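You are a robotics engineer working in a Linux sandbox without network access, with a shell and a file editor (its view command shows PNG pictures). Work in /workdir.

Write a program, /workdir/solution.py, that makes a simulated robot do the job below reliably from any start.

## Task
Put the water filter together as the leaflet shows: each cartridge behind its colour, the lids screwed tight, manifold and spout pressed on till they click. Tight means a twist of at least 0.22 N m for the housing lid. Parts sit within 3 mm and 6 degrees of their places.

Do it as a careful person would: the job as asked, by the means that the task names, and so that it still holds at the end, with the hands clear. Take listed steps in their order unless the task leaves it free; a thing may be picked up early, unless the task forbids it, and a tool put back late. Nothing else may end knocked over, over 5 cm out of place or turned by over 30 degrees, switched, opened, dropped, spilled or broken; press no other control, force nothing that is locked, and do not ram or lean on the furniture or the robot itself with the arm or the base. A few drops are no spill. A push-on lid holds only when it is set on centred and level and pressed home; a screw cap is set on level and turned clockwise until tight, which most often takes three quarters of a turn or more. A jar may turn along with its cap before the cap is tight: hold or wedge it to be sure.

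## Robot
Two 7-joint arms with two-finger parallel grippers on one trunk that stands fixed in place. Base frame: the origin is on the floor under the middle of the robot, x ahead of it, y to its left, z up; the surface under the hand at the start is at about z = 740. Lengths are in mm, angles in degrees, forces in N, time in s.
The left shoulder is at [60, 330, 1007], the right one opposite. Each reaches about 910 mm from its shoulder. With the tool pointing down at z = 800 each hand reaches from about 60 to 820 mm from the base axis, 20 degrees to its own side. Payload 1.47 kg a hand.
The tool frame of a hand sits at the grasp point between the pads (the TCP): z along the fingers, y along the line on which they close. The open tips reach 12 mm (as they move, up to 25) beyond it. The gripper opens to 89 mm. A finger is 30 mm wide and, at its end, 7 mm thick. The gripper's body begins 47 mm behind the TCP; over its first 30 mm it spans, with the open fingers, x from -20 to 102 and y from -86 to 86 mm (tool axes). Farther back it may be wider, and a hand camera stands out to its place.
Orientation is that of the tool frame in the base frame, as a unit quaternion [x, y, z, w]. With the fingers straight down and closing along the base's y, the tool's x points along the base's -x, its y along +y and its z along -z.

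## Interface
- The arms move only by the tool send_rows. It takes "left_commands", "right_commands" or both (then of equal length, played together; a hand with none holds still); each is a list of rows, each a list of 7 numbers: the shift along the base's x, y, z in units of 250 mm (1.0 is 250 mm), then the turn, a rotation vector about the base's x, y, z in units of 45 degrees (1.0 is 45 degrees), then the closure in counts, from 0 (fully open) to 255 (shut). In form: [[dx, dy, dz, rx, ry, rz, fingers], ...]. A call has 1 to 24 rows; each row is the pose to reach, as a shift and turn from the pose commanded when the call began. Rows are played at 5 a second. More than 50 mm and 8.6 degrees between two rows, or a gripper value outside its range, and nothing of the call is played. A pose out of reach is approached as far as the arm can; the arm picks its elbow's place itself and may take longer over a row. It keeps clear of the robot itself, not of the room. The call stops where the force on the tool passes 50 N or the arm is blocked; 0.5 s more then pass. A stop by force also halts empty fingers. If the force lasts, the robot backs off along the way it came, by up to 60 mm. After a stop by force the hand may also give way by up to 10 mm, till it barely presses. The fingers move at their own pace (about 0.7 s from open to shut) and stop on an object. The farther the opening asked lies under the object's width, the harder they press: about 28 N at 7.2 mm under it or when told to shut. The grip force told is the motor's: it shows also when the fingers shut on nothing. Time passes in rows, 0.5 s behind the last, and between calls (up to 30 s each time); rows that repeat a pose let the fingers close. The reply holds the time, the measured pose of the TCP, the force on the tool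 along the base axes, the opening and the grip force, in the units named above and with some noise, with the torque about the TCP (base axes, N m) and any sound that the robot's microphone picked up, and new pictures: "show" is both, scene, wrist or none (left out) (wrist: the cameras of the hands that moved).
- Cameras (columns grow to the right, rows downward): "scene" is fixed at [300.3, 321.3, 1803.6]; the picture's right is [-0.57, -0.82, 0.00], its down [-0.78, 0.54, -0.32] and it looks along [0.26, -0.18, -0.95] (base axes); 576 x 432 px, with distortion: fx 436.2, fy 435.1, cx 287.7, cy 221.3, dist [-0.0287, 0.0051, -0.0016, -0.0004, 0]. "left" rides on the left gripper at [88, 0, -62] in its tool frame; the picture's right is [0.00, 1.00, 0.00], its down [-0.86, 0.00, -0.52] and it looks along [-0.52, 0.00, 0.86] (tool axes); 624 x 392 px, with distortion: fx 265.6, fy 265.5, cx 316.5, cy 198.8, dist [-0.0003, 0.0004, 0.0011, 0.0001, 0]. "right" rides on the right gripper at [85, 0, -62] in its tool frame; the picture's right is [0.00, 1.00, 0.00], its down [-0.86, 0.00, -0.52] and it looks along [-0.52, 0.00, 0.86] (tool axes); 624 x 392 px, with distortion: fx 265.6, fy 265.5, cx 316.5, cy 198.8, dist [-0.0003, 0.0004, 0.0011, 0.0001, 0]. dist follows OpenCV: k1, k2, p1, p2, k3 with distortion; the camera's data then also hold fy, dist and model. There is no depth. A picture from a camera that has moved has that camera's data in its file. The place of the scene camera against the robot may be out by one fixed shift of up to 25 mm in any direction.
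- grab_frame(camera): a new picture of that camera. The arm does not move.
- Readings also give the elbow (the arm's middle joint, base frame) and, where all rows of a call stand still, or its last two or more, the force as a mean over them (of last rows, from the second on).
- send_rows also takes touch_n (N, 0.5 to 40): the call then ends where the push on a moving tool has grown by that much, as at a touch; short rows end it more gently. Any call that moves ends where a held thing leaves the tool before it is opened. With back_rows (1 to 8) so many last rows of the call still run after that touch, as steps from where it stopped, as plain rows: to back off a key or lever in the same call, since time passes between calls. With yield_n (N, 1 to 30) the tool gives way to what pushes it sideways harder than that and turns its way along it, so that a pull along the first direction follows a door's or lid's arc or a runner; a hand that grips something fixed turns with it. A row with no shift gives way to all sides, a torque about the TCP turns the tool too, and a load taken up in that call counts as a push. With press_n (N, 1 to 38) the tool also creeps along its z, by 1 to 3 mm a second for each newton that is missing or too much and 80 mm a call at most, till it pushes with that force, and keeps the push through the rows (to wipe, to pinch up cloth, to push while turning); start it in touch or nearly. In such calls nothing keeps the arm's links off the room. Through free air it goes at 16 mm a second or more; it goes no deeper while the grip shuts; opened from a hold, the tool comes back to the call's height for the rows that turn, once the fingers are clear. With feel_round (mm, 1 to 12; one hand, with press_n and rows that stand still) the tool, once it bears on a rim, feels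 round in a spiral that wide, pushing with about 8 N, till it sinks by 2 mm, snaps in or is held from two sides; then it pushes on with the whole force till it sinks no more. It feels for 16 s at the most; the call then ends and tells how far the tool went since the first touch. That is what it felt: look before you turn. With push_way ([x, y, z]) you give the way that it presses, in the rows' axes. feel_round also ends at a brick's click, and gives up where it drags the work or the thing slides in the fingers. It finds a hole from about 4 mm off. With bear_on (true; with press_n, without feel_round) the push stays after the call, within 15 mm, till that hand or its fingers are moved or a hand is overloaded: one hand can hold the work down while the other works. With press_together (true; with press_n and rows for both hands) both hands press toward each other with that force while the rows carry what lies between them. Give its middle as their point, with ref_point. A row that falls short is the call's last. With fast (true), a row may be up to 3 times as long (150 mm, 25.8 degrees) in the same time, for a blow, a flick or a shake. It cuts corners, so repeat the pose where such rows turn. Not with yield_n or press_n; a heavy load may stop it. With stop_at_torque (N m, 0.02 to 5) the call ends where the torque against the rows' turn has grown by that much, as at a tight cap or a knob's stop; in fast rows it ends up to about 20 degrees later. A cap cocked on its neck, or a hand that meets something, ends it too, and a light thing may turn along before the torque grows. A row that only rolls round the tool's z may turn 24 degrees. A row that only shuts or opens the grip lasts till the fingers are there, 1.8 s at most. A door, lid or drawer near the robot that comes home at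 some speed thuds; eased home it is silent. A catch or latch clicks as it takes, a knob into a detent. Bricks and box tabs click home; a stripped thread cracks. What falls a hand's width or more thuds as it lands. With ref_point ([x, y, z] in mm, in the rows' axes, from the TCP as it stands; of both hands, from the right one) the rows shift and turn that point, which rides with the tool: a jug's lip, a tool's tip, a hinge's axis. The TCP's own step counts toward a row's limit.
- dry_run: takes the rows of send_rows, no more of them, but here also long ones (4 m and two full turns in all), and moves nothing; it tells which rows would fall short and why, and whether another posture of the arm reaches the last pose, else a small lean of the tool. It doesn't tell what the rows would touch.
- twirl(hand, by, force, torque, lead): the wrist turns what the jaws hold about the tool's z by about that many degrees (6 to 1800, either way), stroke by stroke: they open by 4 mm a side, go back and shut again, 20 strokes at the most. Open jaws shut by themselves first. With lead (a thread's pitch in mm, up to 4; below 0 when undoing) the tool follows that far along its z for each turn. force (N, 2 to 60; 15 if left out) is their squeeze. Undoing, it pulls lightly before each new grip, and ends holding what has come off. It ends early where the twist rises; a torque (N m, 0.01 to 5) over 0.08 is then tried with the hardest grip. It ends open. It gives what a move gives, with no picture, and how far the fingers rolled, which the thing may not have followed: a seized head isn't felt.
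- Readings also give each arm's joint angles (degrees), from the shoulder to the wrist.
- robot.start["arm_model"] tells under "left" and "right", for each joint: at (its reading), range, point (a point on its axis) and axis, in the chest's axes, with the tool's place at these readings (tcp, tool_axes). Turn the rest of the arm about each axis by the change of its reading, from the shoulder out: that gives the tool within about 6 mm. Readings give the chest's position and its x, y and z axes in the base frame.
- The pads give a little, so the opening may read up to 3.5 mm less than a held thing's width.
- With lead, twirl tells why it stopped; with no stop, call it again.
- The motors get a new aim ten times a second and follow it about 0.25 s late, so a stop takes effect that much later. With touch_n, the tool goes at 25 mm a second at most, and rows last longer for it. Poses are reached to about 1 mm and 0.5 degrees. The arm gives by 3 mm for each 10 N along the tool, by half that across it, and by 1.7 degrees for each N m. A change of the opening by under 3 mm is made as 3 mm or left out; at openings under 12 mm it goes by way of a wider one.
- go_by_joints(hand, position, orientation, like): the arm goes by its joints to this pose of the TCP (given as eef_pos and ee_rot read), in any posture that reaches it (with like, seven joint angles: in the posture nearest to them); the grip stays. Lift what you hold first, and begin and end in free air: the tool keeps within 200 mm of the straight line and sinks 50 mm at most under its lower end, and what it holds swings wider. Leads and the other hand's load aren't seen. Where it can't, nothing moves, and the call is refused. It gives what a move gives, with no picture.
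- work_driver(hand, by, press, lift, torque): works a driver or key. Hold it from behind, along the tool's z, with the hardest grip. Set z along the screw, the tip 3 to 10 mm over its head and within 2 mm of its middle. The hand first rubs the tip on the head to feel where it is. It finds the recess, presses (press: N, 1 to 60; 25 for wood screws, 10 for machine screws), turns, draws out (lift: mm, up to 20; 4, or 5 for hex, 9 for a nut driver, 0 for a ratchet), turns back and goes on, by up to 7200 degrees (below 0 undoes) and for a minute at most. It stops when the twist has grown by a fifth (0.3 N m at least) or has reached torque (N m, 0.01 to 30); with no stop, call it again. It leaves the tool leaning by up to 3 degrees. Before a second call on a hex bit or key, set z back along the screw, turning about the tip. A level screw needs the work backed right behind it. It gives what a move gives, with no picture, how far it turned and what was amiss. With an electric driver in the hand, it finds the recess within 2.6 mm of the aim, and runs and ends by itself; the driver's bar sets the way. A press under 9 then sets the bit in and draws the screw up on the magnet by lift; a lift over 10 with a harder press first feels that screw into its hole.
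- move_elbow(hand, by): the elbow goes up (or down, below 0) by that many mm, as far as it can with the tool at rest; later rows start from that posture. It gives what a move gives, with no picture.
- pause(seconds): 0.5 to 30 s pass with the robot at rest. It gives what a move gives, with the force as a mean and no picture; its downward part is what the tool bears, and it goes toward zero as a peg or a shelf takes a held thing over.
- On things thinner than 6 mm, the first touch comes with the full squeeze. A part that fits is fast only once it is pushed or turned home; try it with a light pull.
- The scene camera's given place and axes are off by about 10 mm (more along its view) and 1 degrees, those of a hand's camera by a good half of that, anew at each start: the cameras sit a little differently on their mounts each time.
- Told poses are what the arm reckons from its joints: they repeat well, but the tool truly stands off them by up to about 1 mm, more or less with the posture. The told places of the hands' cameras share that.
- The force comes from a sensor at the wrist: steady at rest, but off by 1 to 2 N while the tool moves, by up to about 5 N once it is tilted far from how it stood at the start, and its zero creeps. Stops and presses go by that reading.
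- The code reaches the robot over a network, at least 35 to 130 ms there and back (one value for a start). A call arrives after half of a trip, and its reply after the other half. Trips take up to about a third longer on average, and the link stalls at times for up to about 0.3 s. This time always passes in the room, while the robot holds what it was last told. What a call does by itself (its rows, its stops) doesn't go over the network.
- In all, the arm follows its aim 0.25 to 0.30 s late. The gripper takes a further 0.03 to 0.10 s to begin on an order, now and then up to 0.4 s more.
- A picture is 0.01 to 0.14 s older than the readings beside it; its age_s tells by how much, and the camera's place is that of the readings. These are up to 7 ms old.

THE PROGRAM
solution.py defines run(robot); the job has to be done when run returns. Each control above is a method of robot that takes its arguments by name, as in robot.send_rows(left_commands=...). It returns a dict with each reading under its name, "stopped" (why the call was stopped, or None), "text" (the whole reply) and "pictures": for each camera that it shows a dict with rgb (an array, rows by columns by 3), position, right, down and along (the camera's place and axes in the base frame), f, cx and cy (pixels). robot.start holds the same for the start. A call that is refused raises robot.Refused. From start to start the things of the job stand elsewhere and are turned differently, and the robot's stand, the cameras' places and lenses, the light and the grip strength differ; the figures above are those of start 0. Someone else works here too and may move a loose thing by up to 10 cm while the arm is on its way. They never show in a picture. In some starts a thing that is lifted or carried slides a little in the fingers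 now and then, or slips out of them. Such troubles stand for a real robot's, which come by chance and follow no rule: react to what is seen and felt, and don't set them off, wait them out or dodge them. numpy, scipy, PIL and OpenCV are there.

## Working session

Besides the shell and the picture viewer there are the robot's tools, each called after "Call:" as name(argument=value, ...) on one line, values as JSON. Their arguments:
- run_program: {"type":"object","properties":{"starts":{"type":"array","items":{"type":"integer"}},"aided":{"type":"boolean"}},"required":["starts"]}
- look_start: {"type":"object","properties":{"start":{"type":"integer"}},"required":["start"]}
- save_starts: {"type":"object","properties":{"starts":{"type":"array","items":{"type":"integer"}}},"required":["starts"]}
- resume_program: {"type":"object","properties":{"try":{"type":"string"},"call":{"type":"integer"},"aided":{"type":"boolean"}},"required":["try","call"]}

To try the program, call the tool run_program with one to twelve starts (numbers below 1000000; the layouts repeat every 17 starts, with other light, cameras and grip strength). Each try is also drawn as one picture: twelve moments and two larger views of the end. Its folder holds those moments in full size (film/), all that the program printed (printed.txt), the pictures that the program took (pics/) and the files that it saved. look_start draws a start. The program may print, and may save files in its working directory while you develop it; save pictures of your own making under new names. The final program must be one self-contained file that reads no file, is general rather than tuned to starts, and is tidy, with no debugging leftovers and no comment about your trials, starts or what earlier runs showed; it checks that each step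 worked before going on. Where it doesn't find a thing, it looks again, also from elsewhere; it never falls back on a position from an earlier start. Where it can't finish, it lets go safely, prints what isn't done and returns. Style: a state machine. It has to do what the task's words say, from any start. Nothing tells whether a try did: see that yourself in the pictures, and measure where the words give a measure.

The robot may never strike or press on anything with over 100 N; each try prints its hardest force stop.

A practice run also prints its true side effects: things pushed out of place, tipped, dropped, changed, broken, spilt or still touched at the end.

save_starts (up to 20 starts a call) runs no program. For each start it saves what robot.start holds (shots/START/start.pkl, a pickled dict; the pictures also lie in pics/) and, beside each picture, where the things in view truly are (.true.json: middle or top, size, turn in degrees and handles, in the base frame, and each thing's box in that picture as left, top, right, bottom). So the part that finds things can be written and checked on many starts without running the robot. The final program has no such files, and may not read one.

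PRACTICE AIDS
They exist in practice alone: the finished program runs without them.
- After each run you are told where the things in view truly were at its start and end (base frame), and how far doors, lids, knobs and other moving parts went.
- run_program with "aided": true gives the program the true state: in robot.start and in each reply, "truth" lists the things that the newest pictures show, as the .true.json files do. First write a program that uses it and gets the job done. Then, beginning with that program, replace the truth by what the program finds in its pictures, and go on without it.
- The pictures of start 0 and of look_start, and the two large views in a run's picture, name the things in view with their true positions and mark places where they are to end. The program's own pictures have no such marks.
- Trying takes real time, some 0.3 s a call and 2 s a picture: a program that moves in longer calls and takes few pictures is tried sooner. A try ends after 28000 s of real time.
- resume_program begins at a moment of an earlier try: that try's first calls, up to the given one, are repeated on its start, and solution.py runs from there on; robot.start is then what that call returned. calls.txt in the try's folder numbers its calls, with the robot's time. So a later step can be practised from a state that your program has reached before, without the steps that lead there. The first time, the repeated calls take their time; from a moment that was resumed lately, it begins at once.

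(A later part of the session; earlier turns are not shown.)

```bash
cd /workdir && cat runs/027*/log.txt runs/028*/log.txt | cut -c1-220
```

```text
resume /workdir/runs/024_start1/j0145_check.pk 0.44494897427830415
#0 0s check [sealing ring on housing 1]
   q 0.54 off [ 0.6 -0.7  9.8] err [-0.6  0.2 -0.7] tilt 20.9/23 high 90
#4 215s level_ring [sealing ring on housing 1]
   #8 short .6, -11.7, 102.7, 4.6, 58.2, 21.1] left_elbow: [187.1, 255.1, 1265.8] left hand out of reach, approached as far as the arm can: row 1 right_eef_pos: [330.3, -500.0, 1070.0] right_ee_rot: [0.721, 0.693
   > [-0.1  0.7  6. ] [0.  1.1 1.2]
   > [-0.5 -0.4  6.2] [-0.7  0.2  0.8]
   > [1.7 1.6 1.6] [ 1.7  2.2 -0.1]
#19 238s check [sealing ring on housing 1]
   q 0.68 off [ 0.7 -0.2 10.9] err [-0.3 -0.2  0.4] tilt 22.6/20 high 137
#24 246s level_ring [sealing ring on housing 1]
   > [-0.2 -0.1  5.7] [ 0.3 -0.6  0.7]
   > [-0.4  0.3  5.1] [ 0.1 -0.5  0.1]
   > [-0.9  0.1  2. ] [-0.8  0.3  0.7]
#37 265s check [sealing ring on housing 1]
   q 0.7 off [0.1 0.  8.9] err [-0.   0.2  0.4] tilt 20.0/19 high 95
#41 269s level_ring [sealing ring on housing 1]
   > [-0.3  0.2  1. ] [0.1 0.1 0.7]
   > [-0.3  0.1  1. ] [ 0.2 -0.4  0.1]
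   > [ -0.1  -0.4 -12.2] [ 0.1 -0.3  0.2]
#52 288s check [sealing ring on housing 1]
   q 0.52 off [1.1 1.5 0.9] err [ 0.8 -0.2  1.4] tilt 1.0/0 high 87
resume /workdir/runs/024_start0/j0150_check.pk 0.40000000000005304
#0 0s check [sealing ring on housing 1]
   q 0.72 off [ 0.4 -0.   9. ] err [0.7 0.1 0.5] tilt 19.7/18 high 42
#4 227s level_ring [sealing ring on housing 1]
   > [-0.7 -0.1  0.3] [0.  0.3 2.2]
   > [-0.8 -0.4 -0.6] [ 0.1 -0.3  0.1]
   > [ -0.1   0.3 -11.2] [ 0.3 -0.2 -0.1]
#15 246s check [sealing ring on housing 1]
   q 0.64 off [1.1 0.9 0.6] err [0.4 0.1 1.1] tilt 1.1/0 high 113
```

```bash
cd /workdir && wc -l src/*.py && cat src/a_motion.py
```

```text
  252 src/a_motion.py
  196 src/b_vision.py
   88 src/c_base.py
  297 src/d_parts.py
   75 src/e_plan.py
  575 src/f_job.py
 1483 total
"""Puts the water filter together: cartridges, sealing rings, lids, manifold, spout.

Lengths are in mm, angles in degrees, forces in N. Every part's own frame has its origin in the
middle of its foot and z along its axis.
"""
import functools
import itertools
import math

import cv2
import numpy as np
from scipy.optimize import least_squares
from scipy.spatial.transform import Rotation

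TABLE = 740.0
X, Y, Z = np.eye(3)


class Trouble(Exception):
    """A step did not work."""


# ---------------------------------------------------------------------------------------------
# Geometry
# ---------------------------------------------------------------------------------------------

def norm(v):
    return float(np.linalg.norm(v))


def unit(v):
    return np.asarray(v, float) / max(norm(v), 1e-9)


def turn(vector):
    """Rotation matrix of a rotation vector in degrees."""
    return cv2.Rodrigues(np.radians(np.asarray(vector, float)))[0]


def turn_vector(matrix):
    return Rotation.from_matrix(matrix).as_rotvec(degrees=True)


def swing(a, b):
    """Rotation vector of the shortest turn from direction a to direction b."""
    axis = np.cross(a, b)
    return unit(axis) * math.degrees(math.atan2(norm(axis), np.dot(a, b)))


def bearing(v):
    return math.degrees(math.atan2(v[1], v[0]))


def heading(angle):
    return np.array([math.cos(math.radians(angle)), math.sin(math.radians(angle)), 0.0])


def wrap(angle):
    return (angle + 180) % 360 - 180


class Pose:
    """A rigid placement; `a @ b` chains two of them, `a @ points` carries points."""

    def __init__(self, p=(0, 0, 0), R=np.eye(3)):
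        self.p, self.R = np.array(p, float), R

    def __matmul__(self, other):
        if isinstance(other, Pose):
            return Pose(self @ other.p, self.R @ other.R)
        return np.asarray(other, float) @ self.R.T + self.p

    def __add__(self, shift):
        return Pose(self.p + shift, self.R)

    def inverse(self):
        return Pose(-self.p @ self.R, self.R.T)

    def nudged(self, step):
        """Shifted by step[:3] and turned about its origin by step[3:], in the outer axes."""
        return Pose(self.p + step[:3], turn(step[3:]) @ self.R)

    def at_height(self, z):
        return Pose([self.p[0], self.p[1], z], self.R)

    @property
    def tilt(self):
        return norm(swing(Z, self.R[:, 2]))


DOWN = np.diag([-1.0, 1.0, -1.0])


def attitude(yaw, lean=(0, 0, 0)):
    """The tool pointing down, turned by yaw and then leaned by a level rotation vector."""
    return turn(lean) @ turn(Z * yaw) @ DOWN


def yaw_and_lean(R):
    lean = swing(Z, -R[:, 2])
    return bearing(turn(-lean) @ -R[:, 0]), lean


# ---------------------------------------------------------------------------------------------
# The robot
# ---------------------------------------------------------------------------------------------

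FULLY_OPEN = 88.7
CAMERA = Pose([87, 0, -62], turn(Y * -31.15) @ turn(Z * 90))
TWISTS = (28, 322)


def tip_length(opening):
    """How far the finger tips stand beyond the TCP."""
    return float(np.interp(opening, [0, 5.4, 18.7, 33.3, 47.3, 61.2, 74.8, 88.7],
                           [23.7, 24.3, 24.4, 24.1, 22.7, 20.3, 16.8, 11.6]))


class Arm:
    """One arm with its gripper and its camera.

    Its twist is the tool's yaw as the wrist feels it: counted from the line that leads away from
    the shoulder, in the sense in which the last joint has room.
    """

    def __init__(self, robot, name, readings):
        self.robot, self.name, self.readings = robot, name, readings
        self.side = 1 if name == 'left' else -1
        self.shoulder = np.array([60.0, 330.0 * self.side, 1007.0])
        self.width = FULLY_OPEN
        self.camera = CAMERA
        self.white = np.full(3, 160, np.float32)

    def read(self, what):
        return self.readings[f'{self.name}_{what}']

    @property
    def pose(self):
        return Pose(self.read('eef_pos'), Rotation.from_quat(self.read('ee_rot')).as_matrix())

    @property
    def opening(self):
        return self.read('opening')

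    @property
    def force(self):
        return np.array(self.read('ft_force'), float)

    def azimuth(self, point):
        return bearing(point - self.shoulder)

    def yaw_for(self, twist, point):
        return self.azimuth(point) + self.side * twist

    def twist(self, pose):
        return self.side * (yaw_and_lean(pose.R)[0] - self.azimuth(pose.p)) % 360

    def spare_reach(self, pose):
        """How much farther the wrist could stretch than this pose asks."""
        axis = pose.R[:, 2]
        flange = pose.p - 247 * axis - self.shoulder
        wrist = flange - 76 * unit(flange - axis * np.dot(flange, axis))
        return 648 - norm(wrist)

    def within_reach(self, pose):
        """The pose, drawn toward the shoulder as far as need be."""
        inward = -heading(self.azimuth(pose.p))
        for _ in range(80):
            if self.spare_reach(pose) >= 0:
                break
            pose = pose + inward * 5
        return pose

    def command(self, control, **options):
        reply = getattr(self.robot, control)(**options)
        self.readings.update(reply)
        return reply

    def send(self, steps, **options):
        """Plays (shift, turn vector) steps, all counted from the pose last commanded."""
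        count = int(np.clip(round((FULLY_OPEN - self.width) / 0.347), 0, 255))
        rows = [[float(x) for x in (*np.divide(shift, 250), *np.divide(angle, 45))] + [count]
                for shift, angle in steps]
        return self.command('send_rows', **{f'{self.name}_commands': rows}, **options)

    def set_width(self, width):
        self.width = width
        self.send([(np.zeros(3), np.zeros(3))] * 2)

    def way_to(self, goal, stride):
        """Poses in a straight line from here to a goal, with the wrist rolling the way it has room."""
        start = self.pose
        (yaw, lean), (_, last_lean) = yaw_and_lean(start.R), yaw_and_lean(goal.R)
        twist = self.twist(start)
        twist += 360 * round((self.read('joint angles')[6] + 165 - twist) / 360)
        last_twist = (self.twist(goal) + 10) % 360 - 10
        roll = self.side * (last_twist - twist) + self.azimuth(goal.p) - self.azimuth(start.p)
        count = math.ceil(max(norm(goal.p - start.p) / stride,
                              math.hypot(roll, norm(last_lean - lean)) / 7.5, 1))
        return [Pose(start.p + (goal.p - start.p) * share,
                     attitude(yaw + roll * share, lean + (last_lean - lean) * share))
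                for share in np.arange(count + 1) / count]

    def follow(self, way, **options):
        """Moves through poses, the first being the present one; tells whether nothing stopped it."""
        for first in range(0, len(way) - 1, 22):
            start, *leg = way[first:first + 23]
            steps = [(pose.p - start.p, turn_vector(pose.R @ start.R.T)) for pose in leg]
            if self.send(steps, **options)['stopped']:
                return False
        return True

    def go(self, goal, stride=40.0, **options):
        return self.follow(self.way_to(goal, stride), **options)

    def raise_elbow(self):
        """Keeps the elbow from creeping round the arm, which would run the shoulder into its stop."""
        if abs(self.read('joint angles')[2]) > 35:
            self.command('move_elbow', hand=self.name, by=250)

    def settle(self, goal, point=np.zeros(3)):
        """Moves to a pose until a point that rides with the tool is closely in its place."""
        for _ in range(4):
            self.go(goal)
            if norm(self.pose @ point - goal @ point) < 0.4:
                break

    def lower(self, goal, force, stride=2.0):
        """Feels its way to a pose; gives the distance that was left when it met something."""
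        for _ in range(3):
            before = self.pose.p
            if self.go(goal, stride, touch_n=force) or norm(self.pose.p - before) < 0.7:
                break
        return norm(goal.p - self.pose.p)

    def press(self):
        """Pushes down until something clicks, steering against side forces; then eases off."""
        start, rest = self.pose.p, self.force
        inward = -heading(self.azimuth(start))
        pushed, clicked = np.zeros(3), False
        for _ in range(24):
            force = self.force - rest
            if clicked or norm(force) > 44 or start[2] - self.pose.p[2] > 9:
                break
            step = force * [0.4, 0.4, 0] + 0.43 * inward - 3 * Z
            reply = self.send([(step, np.zeros(3))] * 2)
            pushed += step
            clicked = any(sound in str(reply.get('heard')) for sound in ('snap', 'click'))
            if reply['stopped']:
                return clicked
        self.send([(self.pose.p - start - pushed, np.zeros(3))] * 2)
        return clicked
```

```bash
cd /workdir && cat src/f_job.py
```

```text
from src.e_plan import *  # dev


# ---------------------------------------------------------------------------------------------
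# The job
# ---------------------------------------------------------------------------------------------

LOOKOUT_HEIGHT = 1070.0
LOOKOUTS = {'left': ((430, 330), (520, 520), (430, 110), (600, 330), (360, 560), (600, 100)),
            'right': ((480, -130), (400, -330), (450, 60), (600, -280))}
LID_TORQUE = 0.32
TRIES = 8
ASIDES = 1.3 * np.array([0 * X, 0 * X, X, -X, Y, -Y, X + Y, -X - Y, X - Y, Y - X])


class Step:
    """One part to be put at one place of the base."""

    def __init__(self, part, x, spin=0.0):
        self.part, self.x, self.spin = part, x, spin
        self.tries, self.done = 0, False

    def __str__(self):
        return self.part.name + (f' on housing {SLOTS.index(self.x) + 1}' if self.x in SLOTS else '')

    def place(self, base, height, spin=0.0):
        return base @ Pose([self.x, AXIS_Y, height], turn(Z * (self.spin + spin)))


class Job:
    """A state machine: each state is a method that returns the next one."""

    def __init__(self, robot):
        readings = dict(robot.start)
        self.left, self.right = Arm(robot, 'left', readings), Arm(robot, 'right', readings)
        self.arm, self.parked = self.left, set()
        self.cartridges = [Cartridge(colour) for colour in ('white', 'black', 'orange')]
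        self.ring, self.lid, self.manifold, self.spout = Ring(), Lid(), Manifold(), Spout()
        self.steps = ([Step(cartridge, x) for cartridge, x in zip(self.cartridges, SLOTS)]
                      + [Step(part, x) for part in (self.ring, self.lid) for x in SLOTS]
                      + [Step(self.manifold, RISER_X - 115), Step(self.spout, RISER_X, -90)])
        self.step = self.steps[0]
        self.bases = {}             # the base's pose as each arm sees it
        self.trays = {}             # the trays' poses, by the arm on whose side they stand
        self.loose = {step.part: [] for step in self.steps}
        self.views = []             # the latest pictures of the part to be picked
        self.chosen = None          # that part's pose
        self.held = None            # its pose in the tool while it is in the fingers
        self.shunned = []           # grips that have failed on it
        self.misses = 0             # how often it has met a rim since it was picked

    def run(self):
        state = self.survey
        while state:
            try:
                state = state()
            except Trouble as trouble:
                print(f'{self.step}: {trouble}')
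                state = self.recover

    # ----- what is known of the table -----

    @property
    def part(self):
        return self.step.part

    @property
    def base(self):
        return self.bases.get(self.arm) or next(iter(self.bases.values()))

    def furniture(self):
        """Obstacles other than the loose parts."""
        blocks = base_blocks(self.base)
        for arm, tray in self.trays.items():
            blocks += tray_blocks(tray, rails=arm is self.left)
        for step in self.steps:
            if step.done:
                blocks += part_blocks(step.part, step.place(self.base, step.part.home))
        return blocks

    def obstacles(self, but=None):
        blocks = self.furniture() + leaflet_blocks(self.base)
        for part, poses in self.loose.items():
            for pose in poses:
                if pose is not but:
                    blocks += part_blocks(part, pose)
        return blocks

    def grounded(self, part, pose):
        """A fitted pose, set right on what carries the part."""
        if part is self.spout:
            return pose
        if part is not self.ring:
            return pose.at_height(ground(self.furniture(), pose.p[None])[0])
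        if pose.tilt < 3.5:
            pose = Pose(pose.p)
        wall = pose @ spots(circle([0, 0, 0], part.radius, 64))
        above = np.min(wall[:, 2] - 2.5 - ground(self.furniture(), wall, 0.5))
        return pose + Z * -np.clip(above, -3, 3)

    def note(self, part, views, middle, radius):
        """Looks for a part in some pictures, and keeps what is found in place of older sightings."""
        if part is self.spout:
            guesses = [tray @ part.holder for tray in self.trays.values()]
        else:
            guesses = part.search(views, middle, radius)
        found = [self.grounded(part, pose) for pose in part.locate(views, guesses)]
        self.loose[part] = found + [pose for pose in self.loose[part]
                                    if all(norm(pose.p - new.p) > 30 for new in found)]
        return found

    def note_tray(self, views):
        """Finds the tray on the working arm's side of the base."""
        tray = Tray()
        middle = self.base @ [-310 * self.arm.side, 0, 0]
        for pose in tray.locate(views, tray.search(views, middle, 170))[:1]:
            quarters = round((bearing(self.base.R[:, 0]) - bearing(pose.R[:, 0])) / 90)
            self.trays[self.arm] = pose @ Pose(R=turn(Z * 90 * quarters))

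    # ----- getting about -----

    def check_hold(self):
        if self.held and abs(self.arm.opening - self.part.width) > 0.45 * self.part.width:
            self.held = None
            raise Trouble('it slipped out of the fingers')

    def arrive(self, unstopped, goal):
        self.check_hold()
        if not unstopped or norm(self.arm.pose.p - goal.p) > 12:
            raise Trouble('the arm did not get through')

    def go(self, goal):
        self.arrive(self.arm.go(goal), goal)

    def hand_points(self):
        """Points all over the hand and what it holds, in the tool frame."""
        if not self.held:
            return gripper_points(round(self.arm.width))
        return np.vstack([gripper_points(round(self.part.width)), self.held @ self.part.skin])

    def clear_heights(self, tools):
        """For each tool pose, the least height at which the hand and its load are over all that is near."""
        if not self.bases:
            return np.full(len(tools), 1000.0)
        blocks, points = self.obstacles(), self.hand_points()
        margin, gap = (22, 14) if self.held else (35, 25)
        return np.array([tool.p[2] + gap + np.max(ground(blocks, tool @ points, margin) - (tool @ points)[:, 2])
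                         for tool in tools])

    def travel(self, goal):
        """Goes to a pose over whatever stands in the way; a load is carried no higher than need be."""
        arm, stride = self.arm, 30 if self.held else 40
        arm.raise_elbow()
        line = [arm.within_reach(tool) for tool in arm.way_to(goal, stride)]
        heights = self.clear_heights(line)
        if self.held:
            heights = np.maximum(heights, min(line[0].p[2], goal.p[2]))
        else:
            heights = np.maximum(heights.max(), [tool.p[2] for tool in line])
        heights = np.minimum(np.maximum.accumulate(heights), np.maximum.accumulate(heights[::-1])[::-1])
        way = [arm.pose]

        def add(tool):
            count = math.ceil(max(norm(tool.p - way[-1].p) / 45, 1))
            way.extend(Pose(p, tool.R) for p in np.linspace(way[-1].p, tool.p, count + 1)[1:])

        for k, (tool, next_tool) in enumerate(itertools.pairwise(line)):
            height = max(heights[k], heights[k + 1]) if self.held else heights[k]
            if abs(height - way[-1].p[2]) > 8 and (self.held or k == 0):
                add(arm.within_reach(tool.at_height(height)))
                add(way[-1])
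            add(arm.within_reach(next_tool.at_height(height if self.held else heights[k + 1])))
        if norm(way[-1].p - goal.p) > 8:
            add(way[-1])
        add(goal)
        self.arrive(arm.follow(way), goal)
        arm.raise_elbow()

    def hover(self, point, twist=TWISTS[0]):
        return self.arm.within_reach(Pose(point, attitude(self.arm.yaw_for(twist, np.array(point)))))

    def park(self, arm):
        if arm not in self.parked:
            self.arm = arm
            self.travel(self.hover([330, 500 * arm.side, LOOKOUT_HEIGHT], 60))
            self.parked.add(arm)

    def use(self, arm):
        """Makes an arm the working one, with the other out of its way."""
        self.park(self.right if arm is self.left else self.left)
        self.parked.discard(arm)
        self.arm = arm

    def look_out(self, place):
        self.arm.width = FULLY_OPEN
        self.travel(self.hover([*place, LOOKOUT_HEIGHT]))
        return look(self.arm)

    def facing_labels(self, point):
        """The yaw at which the camera stands most nearly on the side of the labels."""
        twist = wrap(self.arm.side * (bearing(self.base.R[:, 1]) - self.arm.azimuth(point)))
        return self.arm.yaw_for(max(twist, TWISTS[0] + 2), point)

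    def over(self, tool):
        """A pose raised, if need be, till the hand is clear of everything."""
        return self.arm.within_reach(tool.at_height(max(tool.p[2], *self.clear_heights([tool]))))

    def note_base(self, view):
        """Measures the base anew by its labels; tells whether they were seen."""
        for spotted in (False, True):
            for guess in spot_base(view, self.base.p, 250) if spotted else [self.base]:
                base, quality = refine(guess, (4, 4, 0, 0, 0, 1), label_outline, [view])
                if quality > 0.6:
                    if norm(base.p - self.base.p) > 5:
                        self.bases = dict.fromkeys(self.bases, base)
                    self.bases[self.arm] = base
                    return True
        return False

    def look_at_base(self):
        """Takes a picture in which the base is measured: from here, or else from over its labels."""
        for aside in (None, 0, -90, 90):
            if aside is not None:
                point = self.base @ [22 + aside, -20, 200]
                self.travel(self.over(Pose(point, attitude(self.facing_labels(point)))))
            view = look(self.arm)
            if self.note_base(view):
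                return view
        raise Trouble('the base is not to be seen')

    # ----- planning -----

    def placing_tool(self, arm, held, height):
        """The handiest tool pose that holds the part over its place, or None."""
        best, facing = None, bearing(self.bases[arm].R[:, 1])
        for spin in range(0, 360, 10) if self.part.round else (0,):
            tool = self.step.place(self.bases[arm], height, spin) @ held.inverse()
            if in_range(arm, tool):
                cost = abs(wrap(yaw_and_lean(tool.R)[0] - facing)) + 3 * max(0, 15 - arm.spare_reach(tool))
                best = min(best or (math.inf,), (cost, spin, tool))
        return best and best[2]

    def plan_grip(self, arm, pose):
        """The best grip on the part for an arm, as (cost, tool pose); None if there is none."""
        part = self.part
        if part is self.lid and arm.spare_reach(Pose(self.step.place(self.base, 150).p, DOWN)) < 0:
            return None
        blocks = np.array(self.obstacles(but=pose))
        blocks = blocks[side_gaps(blocks, pose.p[None])[0] < 170]
        points = gripper_points(part.gape)
        options = []
        for tool, cost in part.grips(pose, arm):
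            if in_range(arm, tool) and arm.spare_reach(tool + Z * part.lift) >= 0:
                cost += 0.02 * arm.twist(tool) + 0.2 * max(0, 25 - arm.spare_reach(tool))
                cost += 25 * sum(norm(tool.p - old.p) < 12 and abs(tool.R[:, 1] @ old.R[:, 1]) > 0.8
                                 for old in self.shunned)
                options.append((cost, len(options), tool))
        best = None
        for cost, _, tool in sorted(options):
            if best and cost >= best[0]:
                break
            gap = room(blocks, tool @ points) if len(blocks) else 50.0
            cost += 2 * max(0, 10 - gap)
            if gap > 1.5 and (not best or cost < best[0]) and (
                    part is self.ring or self.placing_tool(arm, tool.inverse() @ pose, part.entry + 12)):
                best = cost, tool
        return best

    # ----- states -----

    def survey(self):
        """Finds the base, calibrates both hand cameras on it and sees what lies around it."""
        for arm, parts in ((self.right, (self.lid, self.manifold, self.spout)),
                           (self.left, (*self.cartridges, self.ring))):
            self.use(arm)
            if arm not in self.bases:
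                self.bases[arm] = self.calibrate()
            views = [self.look_out((self.base @ [-x * arm.side, y, 0])[:2]) for x, y in ((260, -170), (430, -110))]
            self.note_tray(views)
            for view, part in itertools.product(views, parts):
                self.note(part, [view], self.base @ [-250 * arm.side, 0, 0], 380)
        return self.next_step

    def calibrate(self):
        arm = self.arm
        rough = list(self.bases.values())
        for place in sorted(LOOKOUTS[arm.name], key=lambda place: abs(place[1] - 100)):
            rough = rough or spot_base(self.look_out(place), [550, place[1]], 400)
        if not rough:
            raise Trouble('the base is not to be seen')
        point, ahead = rough[0] @ [22, LABEL_Y, 200], bearing(rough[0].R[:, 1])
        front = arm.yaw_for(max(wrap(arm.side * (ahead - arm.azimuth(point))), TWISTS[0]), point)
        views = []
        for yaw, rise, lean in ((front, 80, 0), (front, -5, 22), (front, 0, 0),
                                (ahead + 90 * arm.side, 0, 0), (ahead + 275 * arm.side, 0, 0)):
            tool = Pose(point + Z * rise - heading(yaw) * (25 + 2.5 * lean), attitude(yaw, -lean * heading(yaw + 90)))
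            self.go(arm.within_reach(tool))
            views.append(look(arm))
        base, quality = calibrate(arm, views, rough[0])
        if quality < 0.45:
            raise Trouble('the camera could not be calibrated')
        return base

    def next_step(self):
        for step in self.steps:
            if not step.done:
                self.step, self.shunned = step, []
                return self.find
        return self.finish

    def find(self):
        """Chooses a part and an arm for it, and looks at the part from close by."""
        plans = [(plan[0] + 0.05 * norm(pose.p - arm.shoulder), k, arm, pose) for k, (arm, pose) in
                 enumerate(itertools.product((self.left, self.right), self.loose[self.part]))
                 if (plan := self.plan_grip(arm, pose))]
        if plans:
            _, _, arm, pose = min(plans)
        elif self.loose[self.part]:
            pose = self.loose[self.part][0]
            arm = self.left if pose.p[1] > 0 else self.right
        else:
            return self.sweep
        self.use(arm)
        arm.width = FULLY_OPEN
        point = np.array([*pose.p[:2], max(block[6] for block in part_blocks(self.part, pose)) + 90])
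        self.views = []
        for twist in (TWISTS[0], 110) if self.part in (self.ring, self.spout) else (TWISTS[0],):
            self.travel(self.over(self.hover(point, twist)))
            self.views.append(look(arm))
        self.loose[self.part].remove(pose)
        found = self.note(self.part, self.views, pose.p, 140)
        if not found:
            raise Trouble('it is not where it was seen')
        self.chosen = min(found, key=lambda new: norm(new.p - pose.p))
        if norm(self.chosen.p - pose.p) > 30:
            raise Trouble('it is not where it was seen')
        return self.pick

    def sweep(self):
        """Looks all over the table for the part."""
        first = self.left if self.part in (*self.cartridges, self.ring) else self.right
        for arm in (first, self.right if first is self.left else self.left):
            self.use(arm)
            for place in LOOKOUTS[arm.name]:
                view = self.look_out(place)
                if self.part is self.spout and arm is self.right:
                    self.note_tray([view])
                if self.note(self.part, [view], [place[0] + 120, place[1]], 380):
                    return self.find
        raise Trouble('it is nowhere to be seen')

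    def pick(self):
        arm, part, pose = self.arm, self.part, self.chosen
        plan = self.plan_grip(arm, pose)
        if not plan:
            raise Trouble('there is no way to grip it')
        tool = plan[1]
        top = max(block[6] for block in part_blocks(part, pose))
        rise = Z * (top + 12 - np.min((tool @ gripper_points(part.gape))[:, 2]))
        self.travel(arm.within_reach(tool + rise))
        view = look(arm)
        if part.refine(pose, [view], (1, 1, 1, 1, 1, 1))[1] < 0.6 * part.good_fit:
            raise Trouble('it is not where it was seen')
        grip = pose.inverse() @ tool
        pose = self.grounded(part, part.refine(pose, self.views + [view])[0])
        tool = pose @ grip if part is not self.ring else Pose((pose @ grip).p, tool.R)
        arm.set_width(part.gape)
        self.shunned.append(tool)
        arm.settle(tool + rise)
        if part is self.ring:
            arm.settle(tool + tool.R[:, 2] * -9)
            missing = arm.lower(tool + tool.R[:, 2] * 1.5, 2, 1.2) - 1.5
        else:
            missing = arm.lower(tool, 3, 4)
        if missing > 2.5:
            raise Trouble('the fingers met something on their way down')
        arm.set_width(0)
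        if abs(arm.opening - part.width) > 3.5:
            raise Trouble('the fingers did not close on it')
        self.held = self.centred(arm.pose.inverse() @ pose)
        self.loose[part].remove(self.chosen)
        self.misses = 0
        self.go(arm.pose + Z * part.lift)
        return self.align

    def centred(self, held):
        """Where a part is in the tool once the fingers have drawn it between them."""
        if self.part is self.ring:
            return held + Y * (np.sign(held.p[1]) * 23.5 - held.p[1])
        squared = Pose(held.p, turn(swing(held.R[:, 2], unit(held.R[:, 2] * [1, 0, 1]))) @ held.R)
        if not self.part.round:
            squared.R = turn(swing(squared.R[:, 0], unit(squared.R[:, 0] * [1, 0, 1]))) @ squared.R
        return squared + Y * -held.p[1]

    def measure_hold(self, view):
        """Sees how the part sits in the fingers; it is taken to have slid only where that fits clearly better."""
        part, pads = self.part, Pose(Z * (tip_length(self.part.width) - 6))
        camera = self.arm.camera.inverse()

        def fitted(held, slack, reaches):
            def moved(x):
                return pads.nudged(x) @ pads.inverse() @ held
            x, quality = fit(lambda x, _: camera @ moved(x), slack, part.held_outline, [view], reaches, part.signal)
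            return quality, moved(x)

        quality, held = fitted(self.held, part.slack, (6, 3, 2, 2))
        if quality < 0.8:
            for x, z, angle in itertools.product((0, -5, 5), (0, 5, 10), (0, -8, 8)):
                slid = pads.nudged(np.array([x, 0, z, 0, angle, 0])) @ pads.inverse() @ self.held
                option = fitted(slid, np.maximum(part.slack, (3, 0, 3, 0, 5, 0)), (8, 5, 3, 2))
                if option[0] - 0.12 > quality:
                    quality, held = option[0] - 0.12, option[1]
        self.held = held
        return quality

    def align(self):
        """Brings the part just over its place, by a picture that shows both."""
        arm, part = self.arm, self.part
        if part is self.ring:
            self.measure_hold(look(arm))
            if norm(swing(self.held.R[:, 2], -Z)) > 12:
                return self.lay_flat
        for looks in range(4):
            tool = self.placing_tool(arm, self.held, part.entry + 14)
            if not tool:
                raise Trouble('its place is out of reach')
            if looks and norm(tool.p - arm.pose.p) < 4:
                break
            self.travel(tool)
            self.measure_hold(self.look_at_base())
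        arm.settle(tool + ASIDES[self.misses] + Z * -4, self.held.p)
        self.check_hold()
        return self.set_on

    def lay_flat(self):
        """Lays a ring that sits askew in the fingers on a free spot, to grip it anew."""
        arm = self.arm
        tray = self.trays.get(self.left)
        if not tray:
            raise Trouble('there is no place to put it down')
        places = tray @ [(x, y, 6) for x in range(-80, 81, 20) for y in (30, 50, 70)]
        blocks = [block for block in self.obstacles() if block[6] > TRAY_FLOOR]
        place = max(places, key=lambda p: min(side_gaps(blocks, p[None]).min(), 70 + min(0, arm.spare_reach(Pose(p + Z * 60, DOWN)))))
        tool = self.hover(place, 90)
        points = np.vstack([gripper_points(9), self.held @ self.part.wall])
        tool = tool + (place - tool @ self.held.p) * [1, 1, 0]
        tool = tool + Z * (TRAY_FLOOR + 5 - np.min((tool @ points)[:, 2]))
        self.travel(tool + Z * 15)
        arm.lower(tool, 2)
        self.let_go()
        self.loose[self.part].append(Pose(place + Z * 2.5))
        self.shunned = []
        return self.find

    def let_go(self):
        self.arm.set_width(self.part.gape)
        self.held = None
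        self.go(self.arm.within_reach(self.arm.pose + Z * 30))

    def set_on(self):
        """Lowers the part onto its place; where it meets a rim, tries a little to the side."""
        arm, part = self.arm, self.part
        over = arm.pose
        seat = over + Z * (TABLE + part.seat - (over @ self.held.p)[2])
        if part is self.ring:
            arm.lower(seat + Z * -2, 2, 1.5)
            self.check_hold()
            self.let_go()
            return self.check
        arm.lower(seat + Z * max(part.entry - part.seat - 10, -2), 3)
        self.check_hold()
        if (arm.pose @ self.held.p)[2] > TABLE + part.entry - 2.5:
            self.go(over)
            self.misses += 1
            if self.misses == len(ASIDES):
                raise Trouble('it does not go on')
            return self.align
        if arm.lower(arm.pose.at_height(seat.p[2] - 2), 6, 4) > part.drop + 5:
            raise Trouble('it does not go down')
        return {self.lid: self.screw, self.manifold: self.press, self.spout: self.press}.get(part, self.release)

    def release(self):
        self.let_go()
        return self.check

    def screw(self):
        arm = self.arm
        foot = arm.pose @ self.held.p
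        if norm(yaw_and_lean(arm.pose.R)[1]) > 1.5 or norm(self.held.p[:2]) > 1.5:
            self.let_go()
            point = self.step.place(self.base, foot[2] - TABLE + self.part.tips_at + tip_length(self.part.width)).p
            self.go(self.hover(point + Z * 25, 90))
            arm.settle(self.hover(point, 90))
        self.held = None
        for _ in range(3):
            reply = arm.command('twirl', hand=arm.name, by=1100, force=25, torque=LID_TORQUE, lead=3)
            if reply['stopped']:
                break
        self.let_go()
        if 'torque asked' not in str(reply['stopped']):
            raise Trouble('it did not come tight')
        return self.check

    def press(self):
        if not self.arm.press():
            raise Trouble('it did not click')
        return self.release

    def check(self):
        """Looks from both sides whether the part is where it belongs."""
        arm, part = self.arm, self.part
        arm.width = FULLY_OPEN
        point = self.step.place(self.base, part.home + max(part.height + 55, 100)).p
        tool = Pose(point, attitude(self.facing_labels(point)))
        views = []
        for shift in ([-55, 100, 0], [-55, -100, 0]) if part is self.ring else ([0, 50, 0], [0, -50, 0]):
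            self.travel(self.over(tool @ Pose(shift)))
            views.append(look(arm))
        self.note_base(views[-1])
        home = self.step.place(self.base, part.home)
        guesses = [home]
        if part is self.ring:
            guesses += [Pose(home.p + Z * 10, turn(21 * heading(angle))) for angle in range(0, 360, 45)] + [home + Z * 17]
        pose, quality = max((refine(guess, (2, 2, 2, 2, 2, 0 if part.round else 2), part.seated_outline, views,
                                    signal=part.signal) for guess in guesses), key=lambda fitted: fitted[1])
        self.chosen, self.quality = pose, quality
        if quality < 0.35:
            raise Trouble('it is not in its place')
        if part is self.ring and pose.p[2] > home.p[2] + 3.5:
            return self.level_ring
        self.step.done = True
        return self.next_step

    def level_ring(self):
        """Levers a ring that hangs on the neck level by pressing its high side down and outward."""
        arm, ring = self.arm, self.chosen
        self.step.tries += 0.5
        if self.step.tries >= TRIES:
            raise Trouble('it does not go down')
        axis = self.step.place(self.base, NECK_TOP).p
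        high = bearing(-ring.R[:, 2]) if ring.tilt > 6 else bearing(axis - ring.p)
        tools = [Pose(axis + Z * tip_length(41), attitude(high + angle)) for angle in (90, -90)]
        tool = min(tools, key=lambda tool: abs(arm.twist(tool) - 120))
        arm.set_width(41)
        self.travel(tool + Z * 28)
        arm.settle(tool + Z * 11)
        arm.lower(tool, 5, 1)
        print(arm.pose.p - tool.p, arm.force)  # dev
        arm.set_width(49)
        print(arm.pose.p - tool.p, arm.force)  # dev
        arm.lower(tool + Z * -12, 5, 1.5)
        print(arm.pose.p - tool.p, arm.force)  # dev
        self.go(tool + Z * 28)
        return self.check

    def recover(self):
        """Frees the hand and tries the step again, a limited number of times."""
        self.step.tries += 1
        if self.held:
            return self.finish
        self.arm.set_width(max(self.arm.width, self.part.gape))
        self.arm.go(self.arm.within_reach(self.arm.pose + Z * 40))
        if self.step.tries >= TRIES:
            return self.finish
        return self.find if len(self.bases) == 2 else self.survey

    def finish(self):
        for arm in (self.arm, self.left, self.right):
            self.park(arm)
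        undone = [str(step) for step in self.steps if not step.done]
        print('Not done: ' + ', '.join(undone) if undone else 'The water filter is put together.')


def run(robot):
    Job(robot).run()
```

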